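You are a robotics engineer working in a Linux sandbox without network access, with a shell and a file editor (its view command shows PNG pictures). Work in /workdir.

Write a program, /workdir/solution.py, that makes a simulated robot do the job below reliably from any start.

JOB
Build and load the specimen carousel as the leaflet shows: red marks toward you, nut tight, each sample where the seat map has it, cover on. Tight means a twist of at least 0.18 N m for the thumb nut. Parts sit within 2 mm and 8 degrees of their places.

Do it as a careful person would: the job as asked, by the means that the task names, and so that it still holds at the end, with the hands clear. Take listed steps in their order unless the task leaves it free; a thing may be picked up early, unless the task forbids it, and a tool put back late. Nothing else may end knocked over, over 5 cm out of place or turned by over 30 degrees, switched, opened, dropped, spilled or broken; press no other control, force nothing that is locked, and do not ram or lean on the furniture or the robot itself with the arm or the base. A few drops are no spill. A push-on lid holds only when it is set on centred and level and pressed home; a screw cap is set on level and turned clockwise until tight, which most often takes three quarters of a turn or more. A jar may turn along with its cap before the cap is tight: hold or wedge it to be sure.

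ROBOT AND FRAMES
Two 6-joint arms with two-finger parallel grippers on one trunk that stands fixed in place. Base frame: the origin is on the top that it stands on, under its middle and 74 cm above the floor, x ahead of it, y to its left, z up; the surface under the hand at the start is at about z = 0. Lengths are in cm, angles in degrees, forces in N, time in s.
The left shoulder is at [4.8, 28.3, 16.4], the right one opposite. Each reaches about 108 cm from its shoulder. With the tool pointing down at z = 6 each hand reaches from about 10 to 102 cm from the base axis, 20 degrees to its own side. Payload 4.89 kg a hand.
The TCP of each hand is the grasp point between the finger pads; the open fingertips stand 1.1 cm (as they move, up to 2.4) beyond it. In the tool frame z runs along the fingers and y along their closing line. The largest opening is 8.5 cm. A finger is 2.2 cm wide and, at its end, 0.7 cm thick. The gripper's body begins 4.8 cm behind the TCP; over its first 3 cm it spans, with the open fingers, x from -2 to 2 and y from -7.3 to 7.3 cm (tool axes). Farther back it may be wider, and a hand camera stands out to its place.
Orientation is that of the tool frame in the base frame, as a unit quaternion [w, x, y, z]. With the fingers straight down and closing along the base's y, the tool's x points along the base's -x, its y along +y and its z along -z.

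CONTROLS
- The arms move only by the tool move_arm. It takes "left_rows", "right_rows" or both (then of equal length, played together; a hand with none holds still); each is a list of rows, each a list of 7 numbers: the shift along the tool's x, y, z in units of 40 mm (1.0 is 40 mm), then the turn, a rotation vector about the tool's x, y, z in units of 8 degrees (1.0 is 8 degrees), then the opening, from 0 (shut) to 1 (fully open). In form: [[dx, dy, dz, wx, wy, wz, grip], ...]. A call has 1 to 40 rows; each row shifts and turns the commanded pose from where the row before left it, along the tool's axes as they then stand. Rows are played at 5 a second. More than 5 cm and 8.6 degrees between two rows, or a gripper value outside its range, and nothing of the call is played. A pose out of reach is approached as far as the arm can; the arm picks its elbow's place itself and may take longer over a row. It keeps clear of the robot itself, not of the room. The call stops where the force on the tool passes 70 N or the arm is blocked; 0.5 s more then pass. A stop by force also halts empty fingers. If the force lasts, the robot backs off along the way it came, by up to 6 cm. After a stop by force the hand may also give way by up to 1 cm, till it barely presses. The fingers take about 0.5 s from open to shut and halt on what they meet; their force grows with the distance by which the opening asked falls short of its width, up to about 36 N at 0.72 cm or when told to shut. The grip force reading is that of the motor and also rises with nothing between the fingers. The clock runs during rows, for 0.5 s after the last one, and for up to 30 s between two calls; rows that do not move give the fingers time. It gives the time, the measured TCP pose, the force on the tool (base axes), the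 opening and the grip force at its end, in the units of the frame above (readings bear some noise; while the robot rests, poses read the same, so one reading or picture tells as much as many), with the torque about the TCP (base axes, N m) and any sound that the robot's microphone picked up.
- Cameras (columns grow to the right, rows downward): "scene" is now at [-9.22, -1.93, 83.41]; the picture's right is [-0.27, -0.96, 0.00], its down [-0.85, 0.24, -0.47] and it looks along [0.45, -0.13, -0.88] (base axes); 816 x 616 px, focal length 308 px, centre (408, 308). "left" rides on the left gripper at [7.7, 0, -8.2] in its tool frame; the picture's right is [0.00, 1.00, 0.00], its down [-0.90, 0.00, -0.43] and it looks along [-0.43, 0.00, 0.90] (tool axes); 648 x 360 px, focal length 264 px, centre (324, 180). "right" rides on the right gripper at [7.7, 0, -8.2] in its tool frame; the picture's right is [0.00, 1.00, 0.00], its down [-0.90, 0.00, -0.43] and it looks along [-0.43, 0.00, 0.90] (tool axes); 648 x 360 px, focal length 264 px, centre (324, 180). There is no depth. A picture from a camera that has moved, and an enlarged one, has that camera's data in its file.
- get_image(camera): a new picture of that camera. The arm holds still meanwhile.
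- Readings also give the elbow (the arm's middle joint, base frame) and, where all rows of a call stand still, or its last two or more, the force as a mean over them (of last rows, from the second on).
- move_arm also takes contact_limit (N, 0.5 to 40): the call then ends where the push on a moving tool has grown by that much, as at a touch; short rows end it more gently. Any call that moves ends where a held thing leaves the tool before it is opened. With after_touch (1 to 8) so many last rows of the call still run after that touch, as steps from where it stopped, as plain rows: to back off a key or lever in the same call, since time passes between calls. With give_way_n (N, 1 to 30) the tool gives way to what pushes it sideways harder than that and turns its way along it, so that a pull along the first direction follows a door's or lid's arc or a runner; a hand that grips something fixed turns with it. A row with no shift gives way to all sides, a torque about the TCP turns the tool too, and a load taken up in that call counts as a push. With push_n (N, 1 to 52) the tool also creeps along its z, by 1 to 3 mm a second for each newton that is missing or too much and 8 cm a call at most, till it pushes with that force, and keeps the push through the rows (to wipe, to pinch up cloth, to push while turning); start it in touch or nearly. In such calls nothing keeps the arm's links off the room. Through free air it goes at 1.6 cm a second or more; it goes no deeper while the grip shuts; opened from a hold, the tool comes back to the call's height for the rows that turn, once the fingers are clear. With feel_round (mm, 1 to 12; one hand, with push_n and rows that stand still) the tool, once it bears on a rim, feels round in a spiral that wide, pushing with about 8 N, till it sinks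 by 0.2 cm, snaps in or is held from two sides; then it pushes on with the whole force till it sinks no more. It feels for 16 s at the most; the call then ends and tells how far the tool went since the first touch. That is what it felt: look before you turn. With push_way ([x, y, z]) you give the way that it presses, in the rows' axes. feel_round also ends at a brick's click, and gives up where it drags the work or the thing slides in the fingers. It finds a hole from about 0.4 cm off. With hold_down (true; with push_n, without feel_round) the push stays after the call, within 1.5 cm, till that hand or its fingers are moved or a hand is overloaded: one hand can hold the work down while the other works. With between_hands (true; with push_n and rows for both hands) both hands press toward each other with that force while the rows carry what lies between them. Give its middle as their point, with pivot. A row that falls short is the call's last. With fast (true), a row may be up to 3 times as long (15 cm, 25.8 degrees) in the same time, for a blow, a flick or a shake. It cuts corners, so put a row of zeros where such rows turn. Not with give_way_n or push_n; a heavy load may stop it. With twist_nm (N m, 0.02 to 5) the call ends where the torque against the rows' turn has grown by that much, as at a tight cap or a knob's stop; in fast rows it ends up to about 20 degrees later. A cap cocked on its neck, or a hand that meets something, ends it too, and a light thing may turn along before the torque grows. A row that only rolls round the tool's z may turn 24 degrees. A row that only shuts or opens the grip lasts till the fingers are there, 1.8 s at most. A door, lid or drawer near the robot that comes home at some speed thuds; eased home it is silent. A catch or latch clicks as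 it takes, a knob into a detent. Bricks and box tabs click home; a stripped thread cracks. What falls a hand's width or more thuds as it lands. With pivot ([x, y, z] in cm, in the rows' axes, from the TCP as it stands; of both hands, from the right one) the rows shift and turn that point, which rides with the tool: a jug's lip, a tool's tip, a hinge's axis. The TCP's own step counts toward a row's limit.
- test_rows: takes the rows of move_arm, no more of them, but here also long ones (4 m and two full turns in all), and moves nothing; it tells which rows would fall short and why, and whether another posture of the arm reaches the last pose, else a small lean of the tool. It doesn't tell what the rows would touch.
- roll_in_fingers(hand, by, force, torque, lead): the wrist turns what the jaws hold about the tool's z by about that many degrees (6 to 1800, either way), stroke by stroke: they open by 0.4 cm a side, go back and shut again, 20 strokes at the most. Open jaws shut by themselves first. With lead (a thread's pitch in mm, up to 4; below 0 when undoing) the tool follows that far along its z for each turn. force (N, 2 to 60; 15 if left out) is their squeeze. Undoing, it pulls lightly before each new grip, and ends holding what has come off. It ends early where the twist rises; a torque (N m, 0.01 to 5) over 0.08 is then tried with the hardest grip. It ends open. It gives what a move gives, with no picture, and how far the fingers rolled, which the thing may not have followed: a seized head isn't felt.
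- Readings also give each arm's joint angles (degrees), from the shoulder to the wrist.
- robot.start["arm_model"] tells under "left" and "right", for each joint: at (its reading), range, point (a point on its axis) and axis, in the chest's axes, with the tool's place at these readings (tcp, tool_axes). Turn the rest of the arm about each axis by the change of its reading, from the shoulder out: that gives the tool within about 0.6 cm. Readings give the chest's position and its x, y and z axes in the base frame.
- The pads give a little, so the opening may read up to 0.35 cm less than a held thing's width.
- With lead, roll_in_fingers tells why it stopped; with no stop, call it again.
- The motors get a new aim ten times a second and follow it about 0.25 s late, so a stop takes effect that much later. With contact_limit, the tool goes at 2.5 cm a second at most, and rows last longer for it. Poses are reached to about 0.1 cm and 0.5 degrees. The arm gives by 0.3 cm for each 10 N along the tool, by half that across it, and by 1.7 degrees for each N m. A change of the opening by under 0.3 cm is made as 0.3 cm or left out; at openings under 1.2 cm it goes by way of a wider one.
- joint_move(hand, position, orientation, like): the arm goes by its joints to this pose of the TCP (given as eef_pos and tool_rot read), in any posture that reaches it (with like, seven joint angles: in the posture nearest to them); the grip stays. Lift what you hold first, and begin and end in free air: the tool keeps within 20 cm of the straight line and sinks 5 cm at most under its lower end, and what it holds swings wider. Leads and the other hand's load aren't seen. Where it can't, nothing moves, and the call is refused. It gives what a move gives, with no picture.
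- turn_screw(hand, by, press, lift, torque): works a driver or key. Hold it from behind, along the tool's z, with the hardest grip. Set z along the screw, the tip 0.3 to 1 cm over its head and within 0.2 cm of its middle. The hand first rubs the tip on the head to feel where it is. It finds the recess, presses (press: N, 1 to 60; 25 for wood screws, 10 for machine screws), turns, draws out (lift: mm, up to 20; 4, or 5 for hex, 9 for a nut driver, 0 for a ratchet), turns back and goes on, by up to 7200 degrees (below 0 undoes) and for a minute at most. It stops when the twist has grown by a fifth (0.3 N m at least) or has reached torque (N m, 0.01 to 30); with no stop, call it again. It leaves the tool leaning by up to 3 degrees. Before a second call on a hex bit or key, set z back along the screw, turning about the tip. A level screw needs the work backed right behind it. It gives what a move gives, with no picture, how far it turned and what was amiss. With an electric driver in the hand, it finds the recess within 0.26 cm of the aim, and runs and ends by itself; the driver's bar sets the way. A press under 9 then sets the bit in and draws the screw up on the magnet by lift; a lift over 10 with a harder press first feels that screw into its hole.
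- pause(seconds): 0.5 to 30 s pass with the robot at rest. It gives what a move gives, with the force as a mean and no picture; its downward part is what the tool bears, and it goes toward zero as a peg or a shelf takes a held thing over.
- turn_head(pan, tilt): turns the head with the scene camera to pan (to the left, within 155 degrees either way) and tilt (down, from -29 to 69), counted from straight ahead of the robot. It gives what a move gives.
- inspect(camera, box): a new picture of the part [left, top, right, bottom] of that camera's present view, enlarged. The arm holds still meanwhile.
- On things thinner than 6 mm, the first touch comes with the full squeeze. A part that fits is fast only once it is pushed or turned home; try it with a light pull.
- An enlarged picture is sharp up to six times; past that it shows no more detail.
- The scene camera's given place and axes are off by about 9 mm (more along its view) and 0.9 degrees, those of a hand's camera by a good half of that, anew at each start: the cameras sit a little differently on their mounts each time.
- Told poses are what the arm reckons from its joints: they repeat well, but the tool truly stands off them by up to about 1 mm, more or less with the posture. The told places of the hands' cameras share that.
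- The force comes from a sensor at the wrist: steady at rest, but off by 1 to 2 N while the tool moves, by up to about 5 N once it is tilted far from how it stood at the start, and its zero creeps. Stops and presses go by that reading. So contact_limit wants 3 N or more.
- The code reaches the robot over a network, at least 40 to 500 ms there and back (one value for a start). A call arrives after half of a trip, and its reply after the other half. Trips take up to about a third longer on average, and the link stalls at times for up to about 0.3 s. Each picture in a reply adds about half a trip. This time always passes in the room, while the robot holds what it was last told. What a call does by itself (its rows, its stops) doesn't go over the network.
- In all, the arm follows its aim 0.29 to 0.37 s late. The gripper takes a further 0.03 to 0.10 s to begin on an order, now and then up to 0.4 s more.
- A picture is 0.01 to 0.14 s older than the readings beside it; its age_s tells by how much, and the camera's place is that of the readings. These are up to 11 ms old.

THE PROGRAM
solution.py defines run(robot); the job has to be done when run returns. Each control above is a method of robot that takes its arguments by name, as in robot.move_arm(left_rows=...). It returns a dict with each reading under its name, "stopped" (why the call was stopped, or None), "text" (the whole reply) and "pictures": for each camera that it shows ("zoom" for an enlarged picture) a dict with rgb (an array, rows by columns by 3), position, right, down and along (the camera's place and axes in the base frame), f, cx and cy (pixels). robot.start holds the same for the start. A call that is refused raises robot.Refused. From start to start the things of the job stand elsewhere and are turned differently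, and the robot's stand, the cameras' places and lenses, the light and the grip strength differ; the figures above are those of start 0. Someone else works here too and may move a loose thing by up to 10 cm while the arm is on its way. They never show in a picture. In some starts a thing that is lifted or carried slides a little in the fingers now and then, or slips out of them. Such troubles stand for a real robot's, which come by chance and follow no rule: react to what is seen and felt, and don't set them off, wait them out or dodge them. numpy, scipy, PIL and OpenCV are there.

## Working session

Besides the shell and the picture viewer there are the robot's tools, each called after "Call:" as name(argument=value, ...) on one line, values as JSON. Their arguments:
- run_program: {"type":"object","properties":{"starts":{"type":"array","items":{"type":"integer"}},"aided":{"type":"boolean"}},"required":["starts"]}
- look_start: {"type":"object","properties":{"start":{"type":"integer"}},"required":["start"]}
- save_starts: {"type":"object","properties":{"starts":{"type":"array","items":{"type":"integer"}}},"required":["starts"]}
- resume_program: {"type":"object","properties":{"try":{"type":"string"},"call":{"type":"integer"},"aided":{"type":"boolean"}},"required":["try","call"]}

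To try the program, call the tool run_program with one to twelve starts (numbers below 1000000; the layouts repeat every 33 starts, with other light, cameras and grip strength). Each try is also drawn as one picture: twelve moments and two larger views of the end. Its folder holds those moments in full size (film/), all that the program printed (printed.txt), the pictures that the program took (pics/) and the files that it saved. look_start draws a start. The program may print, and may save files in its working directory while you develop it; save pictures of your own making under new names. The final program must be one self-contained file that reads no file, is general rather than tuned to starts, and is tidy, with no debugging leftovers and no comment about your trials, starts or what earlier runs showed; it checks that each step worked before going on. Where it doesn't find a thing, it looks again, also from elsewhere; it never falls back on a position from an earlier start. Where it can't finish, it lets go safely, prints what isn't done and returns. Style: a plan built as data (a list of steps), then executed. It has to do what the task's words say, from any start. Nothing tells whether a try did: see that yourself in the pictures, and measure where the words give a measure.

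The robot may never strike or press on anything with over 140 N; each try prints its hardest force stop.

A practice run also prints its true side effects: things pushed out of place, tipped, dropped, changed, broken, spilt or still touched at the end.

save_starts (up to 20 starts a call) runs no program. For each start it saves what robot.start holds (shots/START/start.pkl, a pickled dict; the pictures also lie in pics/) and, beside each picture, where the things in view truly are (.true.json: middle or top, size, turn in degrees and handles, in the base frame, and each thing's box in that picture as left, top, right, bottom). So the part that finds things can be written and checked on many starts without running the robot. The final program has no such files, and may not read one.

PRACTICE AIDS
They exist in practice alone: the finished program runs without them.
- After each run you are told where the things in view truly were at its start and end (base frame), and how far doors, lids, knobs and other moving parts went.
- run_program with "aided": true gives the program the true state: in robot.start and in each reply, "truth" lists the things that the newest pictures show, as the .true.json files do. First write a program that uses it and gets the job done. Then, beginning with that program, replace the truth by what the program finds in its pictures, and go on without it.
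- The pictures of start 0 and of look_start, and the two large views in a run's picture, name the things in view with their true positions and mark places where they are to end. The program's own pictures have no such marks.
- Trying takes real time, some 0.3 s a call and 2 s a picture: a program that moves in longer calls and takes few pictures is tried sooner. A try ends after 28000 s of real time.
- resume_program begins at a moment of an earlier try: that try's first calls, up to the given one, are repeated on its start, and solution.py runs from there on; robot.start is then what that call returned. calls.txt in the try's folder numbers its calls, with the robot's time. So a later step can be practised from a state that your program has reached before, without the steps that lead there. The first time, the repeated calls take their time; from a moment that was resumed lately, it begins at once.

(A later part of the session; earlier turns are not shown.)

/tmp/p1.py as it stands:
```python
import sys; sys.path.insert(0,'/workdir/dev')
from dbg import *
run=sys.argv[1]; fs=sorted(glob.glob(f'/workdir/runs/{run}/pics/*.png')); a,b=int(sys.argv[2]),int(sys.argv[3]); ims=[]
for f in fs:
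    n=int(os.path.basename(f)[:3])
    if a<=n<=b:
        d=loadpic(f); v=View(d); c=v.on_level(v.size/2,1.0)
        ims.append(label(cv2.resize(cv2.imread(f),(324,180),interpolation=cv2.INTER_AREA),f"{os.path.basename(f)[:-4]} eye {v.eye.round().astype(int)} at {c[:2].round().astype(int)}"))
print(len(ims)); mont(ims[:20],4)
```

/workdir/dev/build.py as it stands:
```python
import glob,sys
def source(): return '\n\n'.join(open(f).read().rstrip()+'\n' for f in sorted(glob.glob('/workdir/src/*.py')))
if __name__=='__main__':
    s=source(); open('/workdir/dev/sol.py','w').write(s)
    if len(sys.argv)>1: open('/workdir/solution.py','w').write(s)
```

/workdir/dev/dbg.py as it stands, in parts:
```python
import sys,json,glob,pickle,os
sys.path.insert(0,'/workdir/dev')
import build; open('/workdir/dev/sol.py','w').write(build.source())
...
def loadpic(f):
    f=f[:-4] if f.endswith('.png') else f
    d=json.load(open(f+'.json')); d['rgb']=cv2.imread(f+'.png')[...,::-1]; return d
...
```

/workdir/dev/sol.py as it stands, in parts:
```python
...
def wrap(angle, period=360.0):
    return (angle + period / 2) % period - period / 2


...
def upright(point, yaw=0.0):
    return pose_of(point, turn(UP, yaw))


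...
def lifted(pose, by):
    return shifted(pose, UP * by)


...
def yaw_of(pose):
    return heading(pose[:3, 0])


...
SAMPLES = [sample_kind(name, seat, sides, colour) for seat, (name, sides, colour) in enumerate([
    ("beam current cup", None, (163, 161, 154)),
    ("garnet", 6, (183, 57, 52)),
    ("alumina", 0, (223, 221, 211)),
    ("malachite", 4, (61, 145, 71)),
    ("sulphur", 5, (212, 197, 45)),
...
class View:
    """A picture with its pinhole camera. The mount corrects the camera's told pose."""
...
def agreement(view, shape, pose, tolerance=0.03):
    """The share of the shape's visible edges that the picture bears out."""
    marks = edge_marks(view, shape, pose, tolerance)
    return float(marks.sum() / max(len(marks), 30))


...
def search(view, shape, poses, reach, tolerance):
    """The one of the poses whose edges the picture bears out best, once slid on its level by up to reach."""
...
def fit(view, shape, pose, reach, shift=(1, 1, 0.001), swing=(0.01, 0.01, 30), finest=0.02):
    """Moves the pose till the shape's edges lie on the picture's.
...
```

View /workdir/runs/067_start97/film.png

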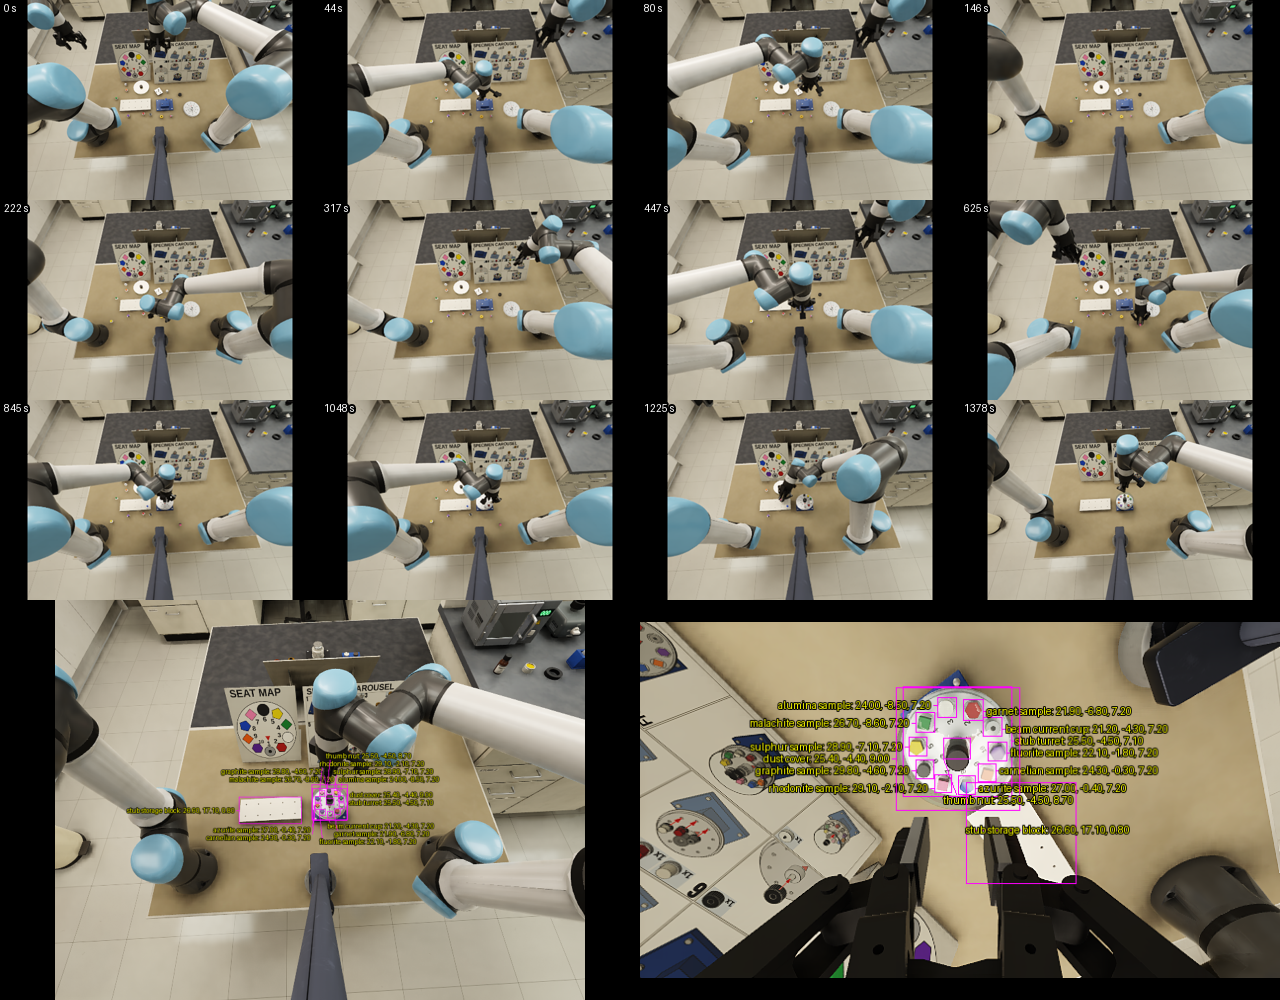

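Call:
run_program(starts=[135,112,265,263,103,104,105,106,107,108])

```text
start 135: the program ran to its end; ended at 1058 s after 452 calls; force stops 0; side effects: none; picture: runs/068_start135/film.png
truly, at the start (base frame, cm): stage shuttle middle [60.4, 29.8, 2.8], turned 164.0 degrees; height sleeve middle [93.4, 12.6, 0.6], turned -56.0 degrees; stub turret middle [81.7, 36.2, 1.0], turned -12.0 degrees; beam current cup middle [69.4, 16.8, 1.0], turned 132.0 degrees; garnet sample middle [63.9, -22.4, 1.0], turned -125.0 degrees; alumina sample middle [76.0, 13.8, 1.0], turned 31.0 degrees; malachite sample middle [88.2, -6.7, 1.0], turned -120.0 degrees; sulphur sample middle [55.0, -25.4, 1.0], turned -138.0 degrees; graphite sample middle [86.7, -1.6, 1.0], turned 46.0 degrees; rhodonite sample middle [93.9, -6.9, 1.0], turned -71.0 degrees; azurite sample middle [82.1, 2.5, 1.0], turned -145.0 degrees; carnelian sample middle [63.7, -1.2, 1.0], turned 120.0 degrees; fluorite sample middle [75.1, -37.3, 1.0], turned 86.0 degrees; dust cover middle [60.0, -12.5, 2.7], turned 90.0 degrees; thumb nut middle [61.8, 16.9, 0.6], turned -25.0 degrees; seat map middle [41.8, -26.9, 12.8], turned 88.0 degrees
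truly, at the end (base frame, cm): stage shuttle middle [74.5, 4.5, 6.3], turned 91.0 degrees; height sleeve middle [74.5, 4.5, 5.5], turned 76.0 degrees; stub turret middle [74.5, 4.5, 7.1], turned 92.0 degrees; beam current cup middle [78.8, 4.6, 7.2], turned 134.0 degrees; garnet sample middle [77.9, 7.1, 7.2], turned -30.0 degrees; alumina sample middle [75.7, 8.6, 7.2], turned 48.0 degrees; malachite sample middle [73.1, 8.5, 7.2], turned -179.0 degrees; sulphur sample middle [71.0, 6.9, 7.2], turned 163.0 degrees; graphite sample middle [70.3, 4.4, 7.2], turned 16.0 degrees; rhodonite sample middle [71.2, 1.8, 7.2], turned -89.0 degrees; azurite sample middle [73.3, 0.4, 7.2], turned 165.0 degrees; carnelian sample middle [76.0, 0.5, 7.2], turned 91.0 degrees; fluorite sample middle [78.1, 2.0, 7.2], turned 153.0 degrees; dust cover middle [74.5, 4.5, 9.0], turned 137.0 degrees; thumb nut middle [74.5, 4.5, 8.7], turned -31.0 degrees; stub storage block middle [73.5, -17.0, 0.8], turned 90.0 degrees
Done: find the stand
Done: find the parts
Done: loosen jammed samples
Setback: the fingers shut to 0.0 cm on the azurite
Setback: the azurite isn't where it was
Done: clear the stand
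Done: put the shuttle on the dowels
Done: put the sleeve on the post
Done: put the turret on the post
Done: screw the thumb nut tight
Done: put the beam current cup in seat 1
Done: put the garnet in seat 2
Done: put the alumina in seat 3
Done: put the malachite in seat 4
Done: put the sulphur in seat 5
Done: put the graphite in seat 6
Done: put the rhodonite in seat 7
Done: put the azurite in seat 8
Done: put the carnelian in seat 9
Done: put the fluorite in seat 10
Done: check the seats
Done: put the cover on
Done: take the hands clear

start 112: the program ran to its end; ended at 1261 s after 558 calls; force stops 0; side effects: none; picture: runs/068_start112/film.png
truly, at the start (base frame, cm): stage shuttle middle [59.6, 23.5, 2.8], turned -4.0 degrees; height sleeve middle [57.4, -7.9, 0.6], turned 160.0 degrees; stub turret middle [78.8, 37.6, 1.0], turned -171.0 degrees; beam current cup middle [83.2, 4.6, 1.0], turned 17.0 degrees; garnet sample middle [58.6, 8.5, 1.0], turned 94.0 degrees; alumina sample middle [58.7, 2.0, 1.0], turned -23.0 degrees; malachite sample middle [83.4, -28.2, 1.0], turned 52.0 degrees; sulphur sample middle [93.0, -13.4, 1.0], turned -34.0 degrees; graphite sample middle [72.3, 20.1, 1.0], turned -150.0 degrees; rhodonite sample middle [89.2, -30.0, 1.0], turned -66.0 degrees; azurite sample middle [84.6, 11.4, 1.0], turned -74.0 degrees; carnelian sample middle [93.9, -4.2, 1.0], turned 147.0 degrees; fluorite sample middle [66.9, 8.2, 1.0], turned -121.0 degrees; dust cover middle [59.8, -30.4, 2.7], turned -87.0 degrees; thumb nut middle [87.9, -1.3, 0.6], turned -23.0 degrees; stub storage block middle [73.5, -17.0, 0.8], turned 90.0 degrees
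truly, at the end (base frame, cm): stage shuttle middle [74.5, 4.5, 6.3], turned 90.0 degrees; stub turret middle [74.5, 4.5, 7.1], turned 90.0 degrees; beam current cup middle [78.8, 4.5, 7.2], turned 1.0 degrees; garnet sample middle [78.0, 7.0, 7.2], turned 150.0 degrees; alumina sample middle [75.8, 8.6, 7.2], turned 6.0 degrees; malachite sample middle [73.2, 8.6, 7.2], turned 89.0 degrees; sulphur sample middle [71.0, 7.1, 7.2], turned -53.0 degrees; graphite sample middle [70.2, 4.5, 7.2], turned 135.0 degrees; rhodonite sample middle [71.0, 2.0, 7.2], turned 179.0 degrees; azurite sample middle [73.1, 0.4, 7.2], turned 163.0 degrees; carnelian sample middle [75.8, 0.4, 7.2], turned 89.0 degrees; fluorite sample middle [78.0, 2.0, 7.2], turned -149.0 degrees; dust cover middle [74.5, 4.5, 9.0], turned -27.0 degrees; thumb nut middle [74.5, 4.5, 8.7], turned -21.0 degrees; stub storage block middle [73.4, -17.0, 0.8], turned 90.0 degrees; leaflet middle [43.6, 14.6, 13.3], turned 88.0 degrees
Done: find the stand
Done: find the parts
Done: loosen jammed samples
Done: clear the stand
Done: put the shuttle on the dowels
Done: put the sleeve on the post
Done: put the turret on the post
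Done: screw the thumb nut tight
Done: put the beam current cup in seat 1
Done: put the garnet in seat 2
Done: put the alumina in seat 3
Done: put the malachite in seat 4
Done: put the sulphur in seat 5
Done: put the graphite in seat 6
Setback: the rhodonite isn't where it was
Setback: the rhodonite isn't where it was
Done: put the rhodonite in seat 7
Done: put the azurite in seat 8
Setback: the fingers shut to 1.2 cm on the carnelian
Setback: the carnelian isn't where it was
Done: put the carnelian in seat 9
Done: put the fluorite in seat 10
Done: check the seats
Done: put the cover on
Done: take the hands clear

start 265: the program ran to its end; ended at 1669 s after 687 calls; force stops 0; side effects: none; picture: runs/068_start265/film.png
truly, at the start (base frame, cm): stage shuttle middle [41.7, -10.7, 2.8], turned 6.0 degrees; height sleeve middle [29.0, -27.3, 0.6], turned -5.0 degrees; stub turret middle [25.5, -38.7, 1.0], turned 14.0 degrees; beam current cup middle [36.2, 19.5, 1.0], turned -102.0 degrees; garnet sample middle [25.5, -22.4, 1.0], turned -138.0 degrees; alumina sample middle [40.9, 20.8, 1.0], turned 106.0 degrees; malachite sample middle [35.6, 28.8, 1.0], turned -59.0 degrees; sulphur sample middle [26.5, 9.5, 1.9], turned 177.0 degrees; graphite sample middle [38.3, -2.2, 1.0], turned 163.0 degrees; carnelian sample middle [43.6, -2.3, 1.0], turned 43.0 degrees; fluorite sample middle [27.2, -0.4, 1.0], turned -109.0 degrees; dust cover middle [40.0, 7.5, 2.7], turned -90.0 degrees; thumb nut middle [34.8, -21.5, 0.6], turned 72.0 degrees; leaflet middle [57.4, -19.5, 13.3], turned -90.0 degrees; seat map middle [57.5, 17.8, 12.8], turned -90.0 degrees; leaflet middle [78.6, -9.5, 13.3], turned 90.0 degrees
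truly, at the end (base frame, cm): stage shuttle middle [25.5, -9.5, 6.3], turned -89.0 degrees; stub turret middle [25.5, -9.5, 7.1], turned -89.0 degrees; beam current cup middle [21.3, -9.6, 7.2], turned -147.0 degrees; garnet sample middle [22.1, -12.1, 7.2], turned -149.0 degrees; alumina sample middle [24.3, -13.6, 7.2], turned 93.0 degrees; malachite sample middle [26.9, -13.6, 7.2], turned -92.0 degrees; sulphur sample middle [29.0, -12.0, 7.2], turned -88.0 degrees; graphite sample middle [29.9, -9.5, 7.2], turned -150.0 degrees; rhodonite sample middle [29.0, -6.9, 7.2], turned -178.0 degrees; azurite sample middle [26.8, -5.4, 7.2], turned 56.0 degrees; carnelian sample middle [24.2, -5.5, 7.2], turned 90.0 degrees; fluorite sample middle [22.0, -7.0, 7.2], turned -151.0 degrees; dust cover middle [25.6, -9.5, 9.0], turned -120.0 degrees; thumb nut middle [25.5, -9.5, 8.7], turned 51.0 degrees; stub storage block middle [26.6, 11.7, 0.8], turned -93.0 degrees; leaflet middle [57.4, -19.5, 13.3], turned -90.0 degrees
Done: find the stand
Done: find the parts
Setback: the sulphur can't be brought to its place
Done: loosen jammed samples
Done: clear the stand
Done: put the shuttle on the dowels
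Done: put the sleeve on the post
Done: put the turret on the post
Done: screw the thumb nut tight
Done: put the beam current cup in seat 1
Done: put the garnet in seat 2
Done: put the alumina in seat 3
Done: put the malachite in seat 4
Done: put the sulphur in seat 5
Done: put the graphite in seat 6
Done: put the rhodonite in seat 7
Done: put the azurite in seat 8
Done: put the carnelian in seat 9
Done: put the fluorite in seat 10
Done: check the seats
Setback: the cover isn't where it was
Done: put the cover on
Done: take the hands clear

start 263: the program ran to its end; ended at 1285 s after 547 calls; force stops 0; side effects: none; picture: runs/068_start263/film.png
truly, at the start (base frame, cm): stage shuttle middle [35.9, -0.2, 2.8], turned -80.0 degrees; height sleeve middle [39.9, -15.7, 0.6], turned 106.0 degrees; stub turret middle [27.0, -33.1, 1.0], turned -154.0 degrees; beam current cup middle [44.5, -14.9, 1.0], turned -78.0 degrees; garnet sample middle [20.2, -14.2, 1.0], turned 97.0 degrees; alumina sample middle [28.4, 32.5, 1.0], turned 10.0 degrees; malachite sample middle [14.6, 22.7, 1.0], turned -13.0 degrees; sulphur sample middle [16.5, -3.0, 1.0], turned -58.0 degrees; graphite sample middle [43.3, -5.1, 1.0], turned -146.0 degrees; rhodonite sample middle [20.4, 10.0, 1.9], turned -26.0 degrees; azurite sample middle [9.8, -9.8, 1.0], turned -37.0 degrees; carnelian sample middle [8.7, 21.4, 1.0], turned 10.0 degrees; fluorite sample middle [10.4, 2.7, 1.0], turned 88.0 degrees; dust cover middle [38.8, 16.6, 2.7], turned -6.0 degrees; thumb nut middle [40.8, -20.8, 0.6], turned 153.0 degrees; leaflet middle [57.3, -15.7, 13.3], turned -89.0 degrees
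truly, at the end (base frame, cm): stage shuttle middle [25.5, -4.5, 6.3], turned -89.0 degrees; stub turret middle [25.5, -4.5, 7.1], turned -90.0 degrees; beam current cup middle [21.2, -4.5, 7.2], turned -93.0 degrees; garnet sample middle [22.0, -7.0, 7.2], turned 151.0 degrees; alumina sample middle [24.2, -8.5, 7.2], turned 146.0 degrees; malachite sample middle [26.8, -8.5, 7.2], turned -1.0 degrees; sulphur sample middle [29.0, -6.9, 7.2], turned 126.0 degrees; graphite sample middle [29.8, -4.4, 7.2], turned -101.0 degrees; rhodonite sample middle [28.9, -1.9, 7.2], turned 0.0 degrees; azurite sample middle [26.8, -0.3, 7.2], turned 126.0 degrees; carnelian sample middle [24.1, -0.4, 7.2], turned -1.0 degrees; fluorite sample middle [22.0, -2.0, 7.2], turned 152.0 degrees; dust cover middle [25.5, -4.4, 9.0], turned -6.0 degrees; thumb nut middle [25.5, -4.5, 8.7], turned 137.0 degrees; stub storage block middle [24.4, 14.3, 0.8], turned -98.0 degrees; leaflet middle [57.3, -15.7, 13.3], turned -89.0 degrees
Done: find the stand
Done: find the parts
Done: loosen jammed samples
Done: clear the stand
Done: put the shuttle on the dowels
Done: put the sleeve on the post
Done: put the turret on the post
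Done: screw the thumb nut tight
Done: put the beam current cup in seat 1
Done: put the garnet in seat 2
Setback: the alumina isn't where it was
Done: put the alumina in seat 3
Done: put the malachite in seat 4
Done: put the sulphur in seat 5
Done: put the graphite in seat 6
Done: put the rhodonite in seat 7
Done: put the azurite in seat 8
Done: put the carnelian in seat 9
Done: put the fluorite in seat 10
Done: check the seats
Done: put the cover on
Done: take the hands clear

start 103: the program ran to its end; ended at 764 s after 383 calls; force stops 0; side effects: none; picture: runs/068_start103/film.png
truly, at the start (base frame, cm): stage shuttle middle [14.7, 5.6, 2.8], turned -92.0 degrees; height sleeve middle [10.7, -5.1, 0.6], turned 99.0 degrees; stub turret middle [32.2, -26.5, 1.0], turned 154.0 degrees; beam current cup middle [24.2, 18.0, 1.9], turned -4.0 degrees; alumina sample middle [37.5, -15.3, 1.0], turned 153.0 degrees; malachite sample middle [41.3, 22.0, 1.0], turned 177.0 degrees; sulphur sample middle [37.7, 34.1, 1.0], turned 102.0 degrees; graphite sample middle [22.1, -4.5, 1.0], turned 106.0 degrees; rhodonite sample middle [42.0, 42.9, 1.0], turned -55.0 degrees; azurite sample middle [27.2, -12.0, 1.0], turned -125.0 degrees; carnelian sample middle [14.0, 29.1, 1.0], turned -47.0 degrees; fluorite sample middle [40.7, 14.1, 1.0], turned -4.0 degrees; dust cover middle [38.9, 3.6, 2.7], turned 161.0 degrees; thumb nut middle [39.8, -7.7, 0.6], turned 52.0 degrees; leaflet middle [57.4, -4.5, 13.3], turned -90.0 degrees; seat map middle [55.6, 33.2, 12.8], turned -76.0 degrees
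truly, at the end (base frame, cm): stage shuttle middle [25.5, 5.5, 6.3], turned -89.0 degrees; stub turret middle [25.5, 5.5, 7.1], turned -89.0 degrees; beam current cup middle [21.2, 5.5, 7.2], turned -18.0 degrees; garnet sample middle [22.1, 3.0, 7.2], turned 151.0 degrees; alumina sample middle [24.2, 1.4, 7.2], turned -145.0 degrees; malachite sample middle [26.9, 1.5, 7.2], turned -180.0 degrees; sulphur sample middle [29.0, 3.1, 7.2], turned -15.0 degrees; graphite sample middle [29.8, 5.6, 7.2], turned 154.0 degrees; rhodonite sample middle [28.9, 8.2, 7.2], turned 178.0 degrees; azurite sample middle [26.7, 9.7, 7.2], turned -89.0 degrees; carnelian sample middle [24.1, 9.6, 7.2], turned -179.0 degrees; fluorite sample middle [22.0, 8.0, 7.2], turned 31.0 degrees; dust cover middle [25.5, 5.6, 9.0], turned 177.0 degrees; thumb nut middle [25.5, 5.5, 8.7], turned 44.0 degrees; stub storage block middle [26.5, 27.0, 0.8], turned -90.0 degrees; leaflet middle [57.4, -4.5, 13.3], turned -90.0 degrees
Done: find the stand
Done: find the parts
Done: loosen jammed samples
Done: clear the stand
Done: put the shuttle on the dowels
Done: put the sleeve on the post
Done: put the turret on the post
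Done: screw the thumb nut tight
Done: put the beam current cup in seat 1
Done: put the garnet in seat 2
Done: put the alumina in seat 3
Done: put the malachite in seat 4
Done: put the sulphur in seat 5
Done: put the graphite in seat 6
Done: put the rhodonite in seat 7
Done: put the azurite in seat 8
Done: put the carnelian in seat 9
Done: put the fluorite in seat 10
Done: check the seats
Done: put the cover on
Done: take the hands clear

start 104: the program ran to its end; ended at 869 s after 390 calls; force stops 0; side effects: none; picture: runs/068_start104/film.png
truly, at the start (base frame, cm): stage shuttle middle [17.5, -18.5, 2.8], turned -95.0 degrees; height sleeve middle [15.6, -8.2, 0.6], turned 101.0 degrees; stub turret middle [23.6, -34.9, 1.0], turned -113.0 degrees; beam current cup middle [40.5, 29.8, 1.0], turned 67.0 degrees; garnet sample middle [14.8, 21.6, 1.0], turned -28.0 degrees; alumina sample middle [8.3, 12.6, 1.0], turned -20.0 degrees; malachite sample middle [35.2, 17.8, 1.0], turned 31.0 degrees; sulphur sample middle [13.0, -2.1, 1.0], turned 163.0 degrees; graphite sample middle [39.1, -23.3, 1.0], turned 145.0 degrees; rhodonite sample middle [40.4, 24.3, 1.0], turned 50.0 degrees; azurite sample middle [32.0, -18.3, 1.0], turned 150.0 degrees; carnelian sample middle [43.3, 19.1, 1.0], turned -15.0 degrees; fluorite sample middle [38.9, -4.1, 1.0], turned 138.0 degrees; dust cover middle [39.5, 7.9, 2.7], turned -88.0 degrees; thumb nut middle [37.6, -18.2, 0.6], turned -23.0 degrees; leaflet middle [57.4, -19.5, 13.3], turned -90.0 degrees
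truly, at the end (base frame, cm): stage shuttle middle [25.5, -9.5, 6.3], turned -89.0 degrees; height sleeve middle [25.5, -9.5, 5.5], turned 115.0 degrees; stub turret middle [25.5, -9.5, 7.1], turned -90.0 degrees; beam current cup middle [21.2, -9.5, 7.2], turned 7.0 degrees; garnet sample middle [22.0, -12.1, 7.2], turned -93.0 degrees; alumina sample middle [24.2, -13.6, 7.2], turned -19.0 degrees; malachite sample middle [26.8, -13.6, 7.2], turned -1.0 degrees; sulphur sample middle [29.0, -12.0, 7.2], turned 55.0 degrees; graphite sample middle [29.8, -9.5, 7.2], turned -123.0 degrees; rhodonite sample middle [28.9, -6.9, 7.2], turned 0.0 degrees; azurite sample middle [26.8, -5.4, 7.2], turned -19.0 degrees; carnelian sample middle [24.1, -5.5, 7.2], turned -1.0 degrees; fluorite sample middle [22.0, -7.0, 7.2], turned -149.0 degrees; dust cover middle [25.5, -9.5, 9.0], turned -88.0 degrees; thumb nut middle [25.5, -9.5, 8.7], turned -17.0 degrees; stub storage block middle [26.5, 12.0, 0.8], turned -90.0 degrees
Done: find the stand
Done: find the parts
Done: loosen jammed samples
Done: clear the stand
Done: put the shuttle on the dowels
Setback: the fingers shut to 0.0 cm on the sleeve
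Setback: the sleeve isn't where it was
Done: put the sleeve on the post
Done: put the turret on the post
Done: screw the thumb nut tight
Done: put the beam current cup in seat 1
Done: put the garnet in seat 2
Done: put the alumina in seat 3
Done: put the malachite in seat 4
Done: put the sulphur in seat 5
Done: put the graphite in seat 6
Done: put the rhodonite in seat 7
Done: put the azurite in seat 8
Done: put the carnelian in seat 9
Done: put the fluorite in seat 10
Done: check the seats
Done: put the cover on
Done: take the hands clear

start 105: the program ran to its end; ended at 803 s after 390 calls; force stops 0; side effects: none; picture: runs/068_start105/film.png
truly, at the start (base frame, cm): stage shuttle middle [40.8, 5.5, 2.8], turned 137.0 degrees; height sleeve middle [30.8, -9.5, 0.6], turned 111.0 degrees; stub turret middle [33.9, -37.2, 1.0], turned 167.0 degrees; beam current cup middle [27.1, 8.7, 0.9], turned -167.0 degrees; garnet sample middle [15.0, 3.4, 1.0], turned -129.0 degrees; alumina sample middle [14.2, -6.4, 1.0], turned 13.0 degrees; malachite sample middle [36.7, 31.1, 1.0], turned 113.0 degrees; sulphur sample middle [42.8, 29.1, 1.0], turned 121.0 degrees; graphite sample middle [24.6, -12.0, 1.0], turned 129.0 degrees; rhodonite sample middle [7.7, 9.3, 1.0], turned 58.0 degrees; azurite sample middle [11.2, 18.8, 1.0], turned -166.0 degrees; carnelian sample middle [41.9, 34.3, 1.0], turned -125.0 degrees; dust cover middle [39.5, 18.3, 2.7], turned -92.0 degrees; thumb nut middle [25.3, -20.5, 0.6], turned 140.0 degrees; leaflet middle [56.3, -11.6, 13.3], turned -89.0 degrees; stub storage block middle [26.5, 22.0, 0.8], turned -90.0 degrees
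truly, at the end (base frame, cm): stage shuttle middle [25.5, 0.5, 6.3], turned -91.0 degrees; stub turret middle [25.5, 0.5, 7.1], turned -92.0 degrees; beam current cup middle [21.2, 0.7, 7.2], turned -176.0 degrees; garnet sample middle [22.0, -1.8, 7.2], turned -152.0 degrees; alumina sample middle [24.0, -3.5, 7.2], turned -49.0 degrees; malachite sample middle [26.7, -3.6, 7.2], turned 86.0 degrees; sulphur sample middle [28.9, -2.1, 7.2], turned 125.0 degrees; graphite sample middle [29.8, 0.4, 7.2], turned 143.0 degrees; rhodonite sample middle [29.1, 2.9, 7.2], turned 87.0 degrees; azurite sample middle [27.0, 4.6, 7.2], turned -19.0 degrees; carnelian sample middle [24.3, 4.7, 7.2], turned -93.0 degrees; fluorite sample middle [22.1, 3.2, 7.2], turned 88.0 degrees; dust cover middle [25.5, 0.6, 9.0], turned -94.0 degrees; thumb nut middle [25.5, 0.5, 8.7], turned 145.0 degrees; stub storage block middle [26.5, 22.0, 0.8], turned -90.0 degrees; leaflet middle [56.3, -11.6, 13.3], turned -89.0 degrees
Done: find the stand
Done: find the parts
Done: loosen jammed samples
Done: clear the stand
Done: put the shuttle on the dowels
Done: put the sleeve on the post
Done: put the turret on the post
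Done: screw the thumb nut tight
Done: put the beam current cup in seat 1
Done: put the garnet in seat 2
Done: put the alumina in seat 3
Done: put the malachite in seat 4
Done: put the sulphur in seat 5
Done: put the graphite in seat 6
Done: put the rhodonite in seat 7
Done: put the azurite in seat 8
Done: put the carnelian in seat 9
Done: put the fluorite in seat 10
Done: check the seats
Done: put the cover on
Done: take the hands clear

start 106: the program ran to its end; ended at 1011 s after 531 calls; force stops 0; side effects: none; picture: runs/068_start106/film.png
truly, at the start (base frame, cm): stage shuttle middle [17.6, -1.4, 2.8], turned -91.0 degrees; height sleeve middle [36.4, -23.6, 0.6], turned -42.0 degrees; stub turret middle [20.7, -20.8, 1.0], turned -113.0 degrees; beam current cup middle [36.3, -8.1, 1.0], turned 22.0 degrees; garnet sample middle [38.6, 1.3, 1.0], turned 93.0 degrees; alumina sample middle [15.6, 6.2, 1.0], turned 147.0 degrees; sulphur sample middle [28.3, -8.8, 2.0], turned -161.0 degrees; graphite sample middle [38.7, -13.0, 1.0], turned -54.0 degrees; rhodonite sample middle [34.4, 29.2, 0.9], turned 65.0 degrees; azurite sample middle [13.5, 12.9, 1.0], turned -98.0 degrees; carnelian sample middle [32.7, 32.1, 1.0], turned 5.0 degrees; dust cover middle [41.2, 19.3, 2.7], turned 95.0 degrees; thumb nut middle [40.8, -4.6, 0.6], turned 21.0 degrees; leaflet middle [56.0, -15.0, 13.3], turned -91.0 degrees; seat map middle [58.0, 21.3, 12.8], turned -93.0 degrees; leaflet middle [78.6, -4.5, 13.3], turned 90.0 degrees
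truly, at the end (base frame, cm): stage shuttle middle [25.5, -4.5, 6.3], turned -90.0 degrees; stub turret middle [25.5, -4.5, 7.1], turned -90.0 degrees; beam current cup middle [21.2, -4.5, 7.2], turned 7.0 degrees; garnet sample middle [22.0, -7.0, 7.2], turned 146.0 degrees; alumina sample middle [24.2, -8.6, 7.2], turned -169.0 degrees; malachite sample middle [26.8, -8.6, 7.2], turned 90.0 degrees; sulphur sample middle [29.0, -7.0, 7.2], turned -159.0 degrees; graphite sample middle [29.8, -4.5, 7.2], turned -36.0 degrees; rhodonite sample middle [29.0, -2.0, 7.2], turned 91.0 degrees; azurite sample middle [26.8, -0.4, 7.2], turned 56.0 degrees; carnelian sample middle [24.2, -0.4, 7.2], turned -2.0 degrees; fluorite sample middle [22.0, -2.0, 7.2], turned -142.0 degrees; dust cover middle [25.5, -4.5, 9.0], turned 96.0 degrees; thumb nut middle [25.5, -4.5, 8.7], turned 1.0 degrees; stub storage block middle [27.8, 17.1, 0.8], turned -89.0 degrees; leaflet middle [56.0, -15.0, 13.3], turned -91.0 degrees
Done: find the stand
Done: find the parts
Done: loosen jammed samples
Done: clear the stand
Done: put the shuttle on the dowels
Done: put the sleeve on the post
Done: put the turret on the post
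Done: screw the thumb nut tight
Done: put the beam current cup in seat 1
Done: put the garnet in seat 2
Done: put the alumina in seat 3
Setback: the fingers shut to 0.0 cm on the malachite
Setback: the malachite isn't where it was
Done: put the malachite in seat 4
Done: put the sulphur in seat 5
Done: put the graphite in seat 6
Setback: the fingers shut to 1.1 cm on the rhodonite
Done: put the rhodonite in seat 7
Setback: the azurite doesn't sit right
Done: put the azurite in seat 8
Done: put the carnelian in seat 9
Done: put the fluorite in seat 10
Done: check the seats
Setback: the cover slipped out of the fingers
Done: put the cover on
Done: take the hands clear

start 107: the program ran to its end; ended at 788 s after 403 calls; force stops 0; side effects: none; picture: runs/068_start107/film.png
truly, at the start (base frame, cm): stage shuttle middle [9.5, -9.1, 2.8], turned -54.0 degrees; height sleeve middle [38.4, -19.9, 0.6], turned 12.0 degrees; stub turret middle [32.8, -39.3, 1.0], turned 40.0 degrees; beam current cup middle [38.8, 16.2, 1.0], turned -156.0 degrees; garnet sample middle [9.8, 12.2, 1.0], turned 119.0 degrees; alumina sample middle [22.9, -9.2, 2.0], turned 148.0 degrees; malachite sample middle [32.0, 30.9, 1.0], turned 176.0 degrees; sulphur sample middle [43.4, 18.1, 1.0], turned -26.0 degrees; rhodonite sample middle [16.7, 22.5, 1.0], turned 115.0 degrees; azurite sample middle [34.3, 24.5, 1.0], turned -6.0 degrees; fluorite sample middle [38.8, -8.8, 1.0], turned -144.0 degrees; dust cover middle [39.8, 6.0, 2.7], turned 0.0 degrees; thumb nut middle [27.6, -17.3, 0.6], turned 79.0 degrees; leaflet middle [57.7, -13.9, 13.3], turned -90.0 degrees; seat map middle [57.0, 27.7, 12.8], turned -98.0 degrees; leaflet middle [78.6, -4.5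, 13.3], turned 90.0 degrees
truly, at the end (base frame, cm): stage shuttle middle [25.5, -4.5, 6.3], turned -91.0 degrees; height sleeve middle [25.5, -4.5, 5.5], turned -34.0 degrees; stub turret middle [25.5, -4.5, 7.1], turned -91.0 degrees; beam current cup middle [21.2, -4.4, 7.2], turned 128.0 degrees; garnet sample middle [22.0, -7.0, 7.2], turned 89.0 degrees; alumina sample middle [24.2, -8.6, 7.2], turned 178.0 degrees; malachite sample middle [26.8, -8.6, 7.2], turned 87.0 degrees; sulphur sample middle [29.0, -7.1, 7.2], turned -18.0 degrees; graphite sample middle [29.8, -4.6, 7.2], turned 167.0 degrees; rhodonite sample middle [29.1, -2.0, 7.2], turned 179.0 degrees; azurite sample middle [26.9, -0.5, 7.2], turned -19.0 degrees; carnelian sample middle [24.3, -0.4, 7.2], turned -1.0 degrees; fluorite sample middle [22.1, -1.9, 7.2], turned -90.0 degrees; dust cover middle [25.6, -4.5, 9.0], turned -1.0 degrees; thumb nut middle [25.5, -4.5, 8.7], turned 71.0 degrees; stub storage block middle [26.5, 17.0, 0.8], turned -90.0 degrees
Done: find the stand
Done: find the parts
Done: loosen jammed samples
Done: clear the stand
Done: put the shuttle on the dowels
Done: put the sleeve on the post
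Setback: the left arm was stopped on its way
Done: put the turret on the post
Done: screw the thumb nut tight
Done: put the beam current cup in seat 1
Done: put the garnet in seat 2
Done: put the alumina in seat 3
Done: put the malachite in seat 4
Done: put the sulphur in seat 5
Done: put the graphite in seat 6
Done: put the rhodonite in seat 7
Done: put the azurite in seat 8
Done: put the carnelian in seat 9
Done: put the fluorite in seat 10
Done: check the seats
Done: put the cover on
Done: take the hands clear

start 108: the program ran to its end; ended at 922 s after 452 calls; force stops 0; side effects: none; picture: runs/068_start108/film.png
truly, at the start (base frame, cm): stage shuttle middle [29.3, -17.8, 2.8], turned 43.0 degrees; height sleeve middle [41.5, -23.8, 0.6], turned 162.0 degrees; stub turret middle [27.3, -37.8, 1.0], turned 98.0 degrees; beam current cup middle [23.0, 4.7, 1.0], turned -78.0 degrees; garnet sample middle [27.6, 40.0, 1.0], turned -110.0 degrees; alumina sample middle [38.8, -9.4, 1.0], turned 45.0 degrees; malachite sample middle [6.9, 3.4, 1.0], turned 149.0 degrees; sulphur sample middle [35.2, 31.3, 1.0], turned -121.0 degrees; graphite sample middle [12.3, -3.9, 1.0], turned -89.0 degrees; rhodonite sample middle [31.4, -10.5, 1.0], turned -56.0 degrees; azurite sample middle [34.7, -3.7, 1.0], turned 45.0 degrees; carnelian sample middle [11.7, 21.6, 1.0], turned 165.0 degrees; fluorite sample middle [33.4, 23.3, 1.0], turned 129.0 degrees; dust cover middle [39.5, 12.3, 2.7], turned -85.0 degrees; thumb nut middle [24.7, -27.7, 0.6], turned -95.0 degrees; seat map middle [57.0, 25.6, 12.8], turned -89.0 degrees
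truly, at the end (base frame, cm): stage shuttle middle [25.5, -4.5, 6.3], turned -90.0 degrees; stub turret middle [25.5, -4.5, 7.1], turned -91.0 degrees; beam current cup middle [21.2, -4.4, 7.2], turned -44.0 degrees; garnet sample middle [22.0, -7.0, 7.2], turned -150.0 degrees; alumina sample middle [24.1, -8.5, 7.2], turned 88.0 degrees; malachite sample middle [26.7, -8.6, 7.2], turned 177.0 degrees; sulphur sample middle [28.9, -7.1, 7.2], turned -89.0 degrees; graphite sample middle [29.8, -4.6, 7.2], turned 167.0 degrees; rhodonite sample middle [29.0, -2.1, 7.2], turned -93.0 degrees; azurite sample middle [26.9, -0.5, 7.2], turned -90.0 degrees; carnelian sample middle [24.2, -0.4, 7.2], turned 178.0 degrees; fluorite sample middle [22.1, -1.9, 7.2], turned 29.0 degrees; dust cover middle [25.5, -4.4, 9.0], turned -86.0 degrees; thumb nut middle [25.5, -4.5, 8.7], turned -89.0 degrees; stub storage block middle [26.8, 17.5, 0.8], turned -91.0 degrees; leaflet middle [57.4, -14.5, 13.3], turned -90.0 degrees
Done: find the stand
Done: find the parts
Done: loosen jammed samples
Done: clear the stand
Done: put the shuttle on the dowels
Done: put the sleeve on the post
Done: put the turret on the post
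Done: screw the thumb nut tight
Done: put the beam current cup in seat 1
Done: put the garnet in seat 2
Done: put the alumina in seat 3
Done: put the malachite in seat 4
Done: put the sulphur in seat 5
Done: put the graphite in seat 6
Done: put the rhodonite in seat 7
Done: put the azurite in seat 8
Done: put the carnelian in seat 9
Done: put the fluorite in seat 10
Done: check the seats
Done: put the cover on
Done: take the hands clear
```

```bash
cd /workdir && export OMP_NUM_THREADS=1
tail -52 runs/068_start106/calls.txt | tr '\n' ';'; echo; ls runs/068_start106/pics/*.png | tail -22 | xargs -n1 basename | tr '\n' ' '; echo; n=$(ls runs/068_start106/pics/*.png | tail -20 | head -1 | xargs basename | cut -c1-3); python3 /tmp/p1.py 068_start106 $((10#$n)) 999; grep -n -B14 -A6 "was stopped on its way" src/*.py
```

```text
480 957.6 s move_arm;481 958.8 s move_arm;482 960.3 s move_arm;483 960.4 s inspect;484 961.1 s test_rows;485 962.4 s move_arm;486 962.5 s inspect;487 962.9 s inspect;488 963.1 s inspect;489 963.3 s inspect;490 963.5 s inspect;491 963.6 s inspect;492 963.8 s inspect;493 964.0 s inspect;494 964.2 s inspect;495 964.4 s inspect;496 964.6 s inspect;497 965.6 s test_rows;498 967.9 s move_arm;499 967.9 s inspect;500 969.8 s move_arm;501 972.5 s move_arm;502 973.6 s move_arm;503 975.3 s move_arm;504 975.6 s test_rows;505 977.3 s move_arm;506 978.5 s move_arm;507 979.0 s test_rows;508 982.6 s move_arm;509 982.6 s get_image;510 983.4 s inspect;511 984.8 s test_rows;512 987.1 s move_arm;513 987.1 s inspect;514 989.0 s move_arm;515 991.8 s move_arm;516 992.9 s move_arm;517 994.6 s move_arm;518 994.9 s test_rows;519 997.6 s move_arm;520 997.7 s inspect;521 998.5 s inspect;522 1000.4 s move_arm;523 1001.7 s move_arm;524 1002.9 s move_arm;525 1004.8 s move_arm;526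 1005.9 s move_arm;527 1007.0 s move_arm;528 1008.3 s move_arm;529 1008.4 s inspect;530 1009.1 s test_rows;531 1010.6 s move_arm;
511_zoom.png 520_zoom.png 521_zoom.png 530_zoom.png 533_zoom.png 534_zoom.png 535_zoom.png 536_zoom.png 537_zoom.png 538_zoom.png 539_zoom.png 540_zoom.png 541_zoom.png 542_zoom.png 543_zoom.png 546_zoom.png 556_right.png 557_zoom.png 560_zoom.png 567_zoom.png 568_zoom.png 577_zoom.png 
20
src/55_cell.py-43-        found = []
src/55_cell.py-44-        for joints in PARKS:
src/55_cell.py-45-            pose, *links = arm_at(hand.side, joints)
src/55_cell.py-46-            arm = np.vstack([*links, placed_balls(pose, hand.bulk())])[4:]
src/55_cell.py-47-            if ball_gap(arm, needed) > 2.5:
src/55_cell.py-48-                effort = np.abs(joints - hand.joints) @ [1, 1, 1, 0, 0, 0.3]
src/55_cell.py-49-                found.append((effort + 40 * max(0.0, 7 - ball_gap(arm, wished)), pose))
src/55_cell.py-50-        return [pose for _, pose in sorted(found, key=lambda entry: entry[0])]
src/55_cell.py-51-
src/55_cell.py-52-    def drive(self, hand, goal):
src/55_cell.py-53-        """Takes the first clear route that the arm can follow; False if there is none."""
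src/55_cell.py-54-        for path in islice(self.space(hand).routes(hand.pose, goal), 6):
src/55_cell.py-55-            if not path or hand.can_follow(path):
src/55_cell.py-56-                if not hand.follow(path):
src/55_cell.py:57:                    raise Trouble(f"the {hand.side} arm was stopped on its way")
src/55_cell.py-58-                return True
src/55_cell.py-59-        return False
src/55_cell.py-60-
src/55_cell.py-61-    def reach(self, hand, goal, ahead=()):
src/55_cell.py-62-        """Brings the tool to the goal, with the other arm clear of its way and the poses ahead; False if it can't."""
src/55_cell.py-63-        other, space = self.other(hand), self.space(hand, parked=True)
```

View /tmp/m0.png

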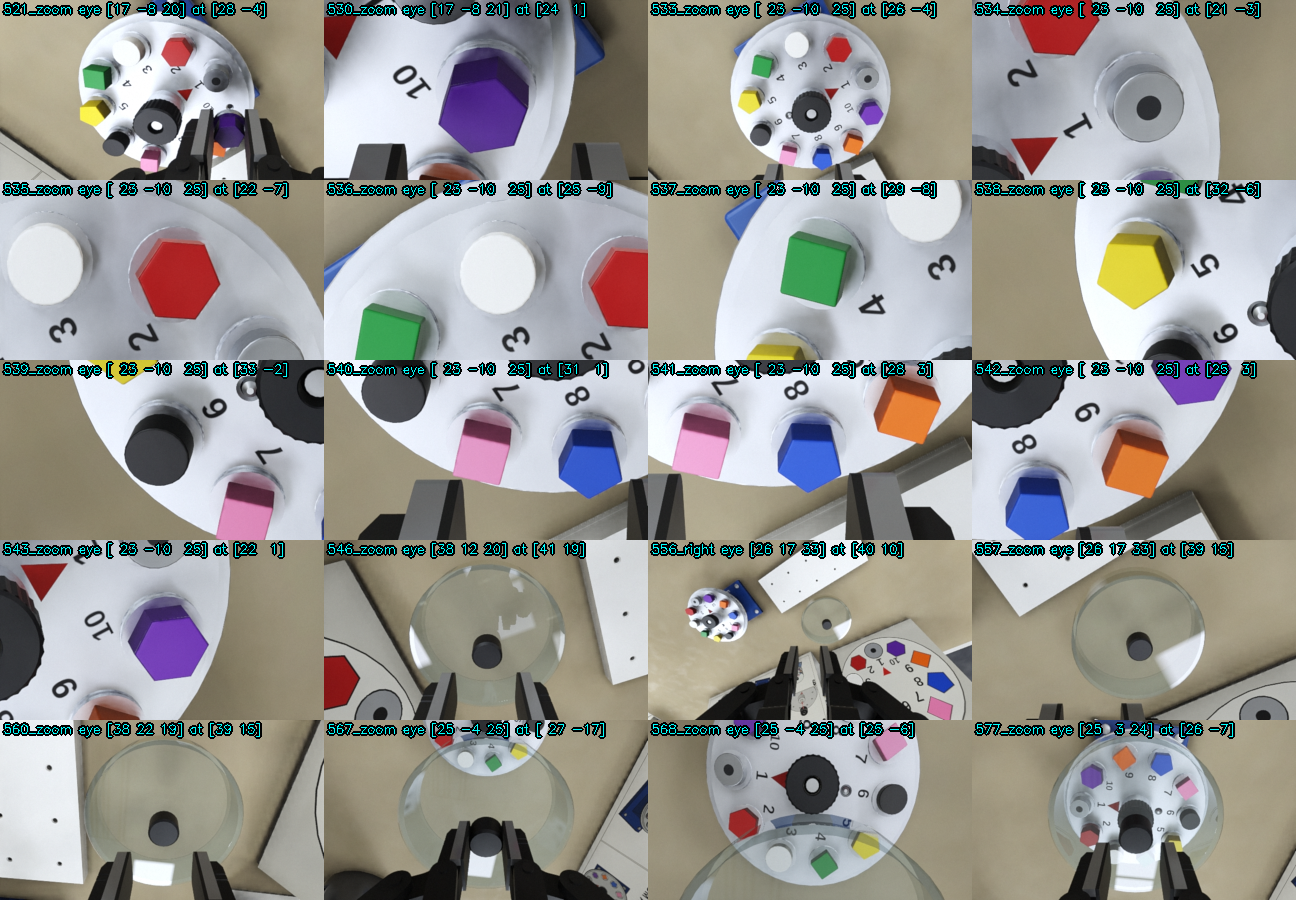

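```bash
cd /workdir && n=$(grep -m1 roll_in runs/068_start107/calls.txt | cut -d' ' -f1); sed -n "$((n-72)),${n}p" runs/068_start107/calls.txt | tr '\n' ';'; ls runs/068_start107/film
```

```text
105 202.1 s move_arm;106 202.1 s inspect;107 203.3 s move_arm;108 205.8 s move_arm;109 207.4 s move_arm;110 209.1 s move_arm;111 209.6 s test_rows;112 212.2 s move_arm;113 212.3 s inspect;114 212.8 s inspect;115 214.4 s move_arm;116 215.4 s move_arm;117 216.5 s move_arm;118 218.6 s move_arm;119 219.7 s move_arm;120 221.2 s move_arm;121 221.3 s inspect;122 222.5 s test_rows;123 225.4 s move_arm;124 225.5 s inspect;125 228.9 s move_arm;126 231.4 s move_arm;127 232.5 s move_arm;128 234.2 s move_arm;129 234.6 s test_rows;130 237.9 s move_arm;131 238.0 s inspect;132 238.3 s inspect;133 239.6 s move_arm;134 240.6 s move_arm;135 244.7 s move_arm;136 245.8 s move_arm;137 247.7 s move_arm;138 249.2 s move_arm;139 249.3 s inspect;140 251.6 s test_rows;141 256.1 s move_arm;142 257.5 s test_rows;143 266.2 s move_arm;144 272.4 s move_arm;145 273.1 s test_rows;146 274.6 s move_arm;147 274.7 s inspect;148 276.8 s move_arm;149 279.3 s move_arm;150 280.4 s move_arm;151 282.0 s move_arm;152 282.4 s test_rows;153 287.0 s move_arm;154 287.1 s inspect;155 287.9 s inspect;156 289.5 s move_arm;157 290.6 s move_arm;158 291.7 s move_arm;159 295.2 s move_arm;160 296.3 s move_arm;161 297.6 s move_arm;162 297.6 s inspect;163 298.7 s test_rows;164 302.2 s move_arm;165 302.3 s inspect;166 305.7 s move_arm;167 308.2 s move_arm;168 309.3 s move_arm;169 311.0 s move_arm;170 311.3 s test_rows;171 314.0 s move_arm;172 314.1 s inspect;173 314.4 s inspect;174 316.1 s move_arm;175 317.2 s move_arm;176 318.8 s move_arm;177 368.2 s roll_in_fingers;00_0s.png
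01_28s.png
02_53s.png
03_87s.png
04_114s.png
05_147s.png
06_189s.png
07_234s.png
08_295s.png
09_523s.png
10_649s.png
11_788s.png
```

```bash
cd /workdir && export OMP_NUM_THREADS=1; cat > /tmp/p2.py <<'E'
import sys; sys.path.insert(0,'/workdir/dev')
from dbg import *
import sol
from sol import *
run='068_start106'
kind=SAMPLES[9]
for n in (520,530,533,543,568):
    d=loadpic(f'/workdir/runs/{run}/pics/{n}_zoom.png'); v=View(d)
    tur=upright((25.5,-4.5,0),0)
    seat=tur@kind.seat
    if n==520: print('seat',seat[:3,3].round(2), yaw_of(seat)); seat=lifted(seat,2.3)
    try:
        st=search(v,kind.shape,[seat@upright((0,0,0),s) for s in range(-24,30,6)],0.8,0.05)
        p=fit(v,kind.shape,st,0.1,(1,1,0.3),(3,3,10))
        print(n,p[:3,3].round(2),'spin',round(wrap(yaw_of(p)-yaw_of(seat),60),1),'fit',round(agreement(v,kind.shape,p),2))
    except Exception as e: print(n,repr(e))
E
python3 /tmp/p2.py
cat > solution.py <<'E'
def run(robot):
    s=robot.start
    print(s.get('stopped'), [(k,s[k]) for k in s if 'force' in k or 'eef' in k or 'joint' in k or 'elbow' in k])
E
```

```text
seat [22.02 -1.97  6.06] 0.0
520 [21.8  -2.39  8.58] spin 1.5 fit 0.79
530 [21.92 -2.16  6.38] spin 7.6 fit 0.79
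533 [21.95 -2.12  6.22] spin 8.4 fit 0.79
543 [21.97 -2.16  6.33] spin 8.4 fit 0.76
568 [21.85 -1.62  6.21] spin 7.9 fit 0.78
```

Call:
resume_program(try="068_start107", call=144)

```text
start 107: the program ran to its end; ended at 272 s after 0 calls; force stops 0; side effects: none; picture: runs/069_start107/film.png
truly, at the start (base frame, cm): stage shuttle middle [9.5, -9.1, 2.8], turned -54.0 degrees; height sleeve middle [38.4, -19.9, 0.6], turned 12.0 degrees; stub turret middle [32.8, -39.3, 1.0], turned 40.0 degrees; beam current cup middle [38.8, 16.2, 1.0], turned -156.0 degrees; garnet sample middle [9.8, 12.2, 1.0], turned 119.0 degrees; alumina sample middle [22.9, -9.2, 2.0], turned 148.0 degrees; malachite sample middle [32.0, 30.9, 1.0], turned 176.0 degrees; sulphur sample middle [43.4, 18.1, 1.0], turned -26.0 degrees; rhodonite sample middle [16.7, 22.5, 1.0], turned 115.0 degrees; azurite sample middle [34.3, 24.5, 1.0], turned -6.0 degrees; fluorite sample middle [38.8, -8.8, 1.0], turned -144.0 degrees; dust cover middle [39.8, 6.0, 2.7], turned 0.0 degrees; thumb nut middle [27.6, -17.3, 0.6], turned 79.0 degrees; leaflet middle [57.7, -13.9, 13.3], turned -90.0 degrees; seat map middle [57.0, 27.7, 12.8], turned -98.0 degrees; leaflet middle [78.6, -4.5, 13.3], turned 90.0 degrees
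truly, at the end (base frame, cm): stage shuttle middle [25.5, -4.5, 6.3], turned -90.0 degrees; height sleeve middle [25.5, -4.5, 5.5], turned -32.0 degrees; stub turret middle [32.8, -39.3, 1.0], turned 40.0 degrees; beam current cup middle [38.8, 16.2, 1.0], turned -156.0 degrees; garnet sample middle [9.8, 12.2, 1.0], turned 119.0 degrees; alumina sample middle [24.3, 8.0, 1.9], turned 149.0 degrees; malachite sample middle [32.0, 30.9, 1.0], turned 176.0 degrees; sulphur sample middle [43.4, 18.1, 1.0], turned -26.0 degrees; graphite sample middle [8.4, 1.3, 1.0], turned 122.0 degrees; rhodonite sample middle [16.7, 22.5, 1.0], turned 115.0 degrees; azurite sample middle [34.3, 24.5, 1.0], turned -6.0 degrees; fluorite sample middle [38.8, -8.8, 1.0], turned -144.0 degrees; dust cover middle [39.8, 6.0, 2.7], turned 0.0 degrees; thumb nut middle [27.6, -17.3, 0.6], turned 79.0 degrees; leaflet middle [57.7, -13.9, 13.3], turned -90.0 degrees
None [('left_eef_pos', [31.83, -39.79, 8.42]), ('left_wrist_force', [-0.4, -0.1, 0.1]), ('left_finger_force', 0.1), ('left_joint angles', [63.4, 58.1, 0.0, 41.1, 99.0, 89.8, 4.9]), ('left_elbow', [21.52, 9.38, 38.9]), ('right_eef_pos', [27.58, -22.19, 68.5]), ('right_wrist_force', [-0.1, 0.0, 0.0]), ('right_finger_force', 0.0), ('right_joint angles', [15.5, -4.6, 0.0, 34.5, 29.7, 90.1, 0.5]), ('right_elbow', [2.49, -42.2, 58.8]), ("left joints allow a turn about the tool's z of", [180.0, -170.0])]
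```

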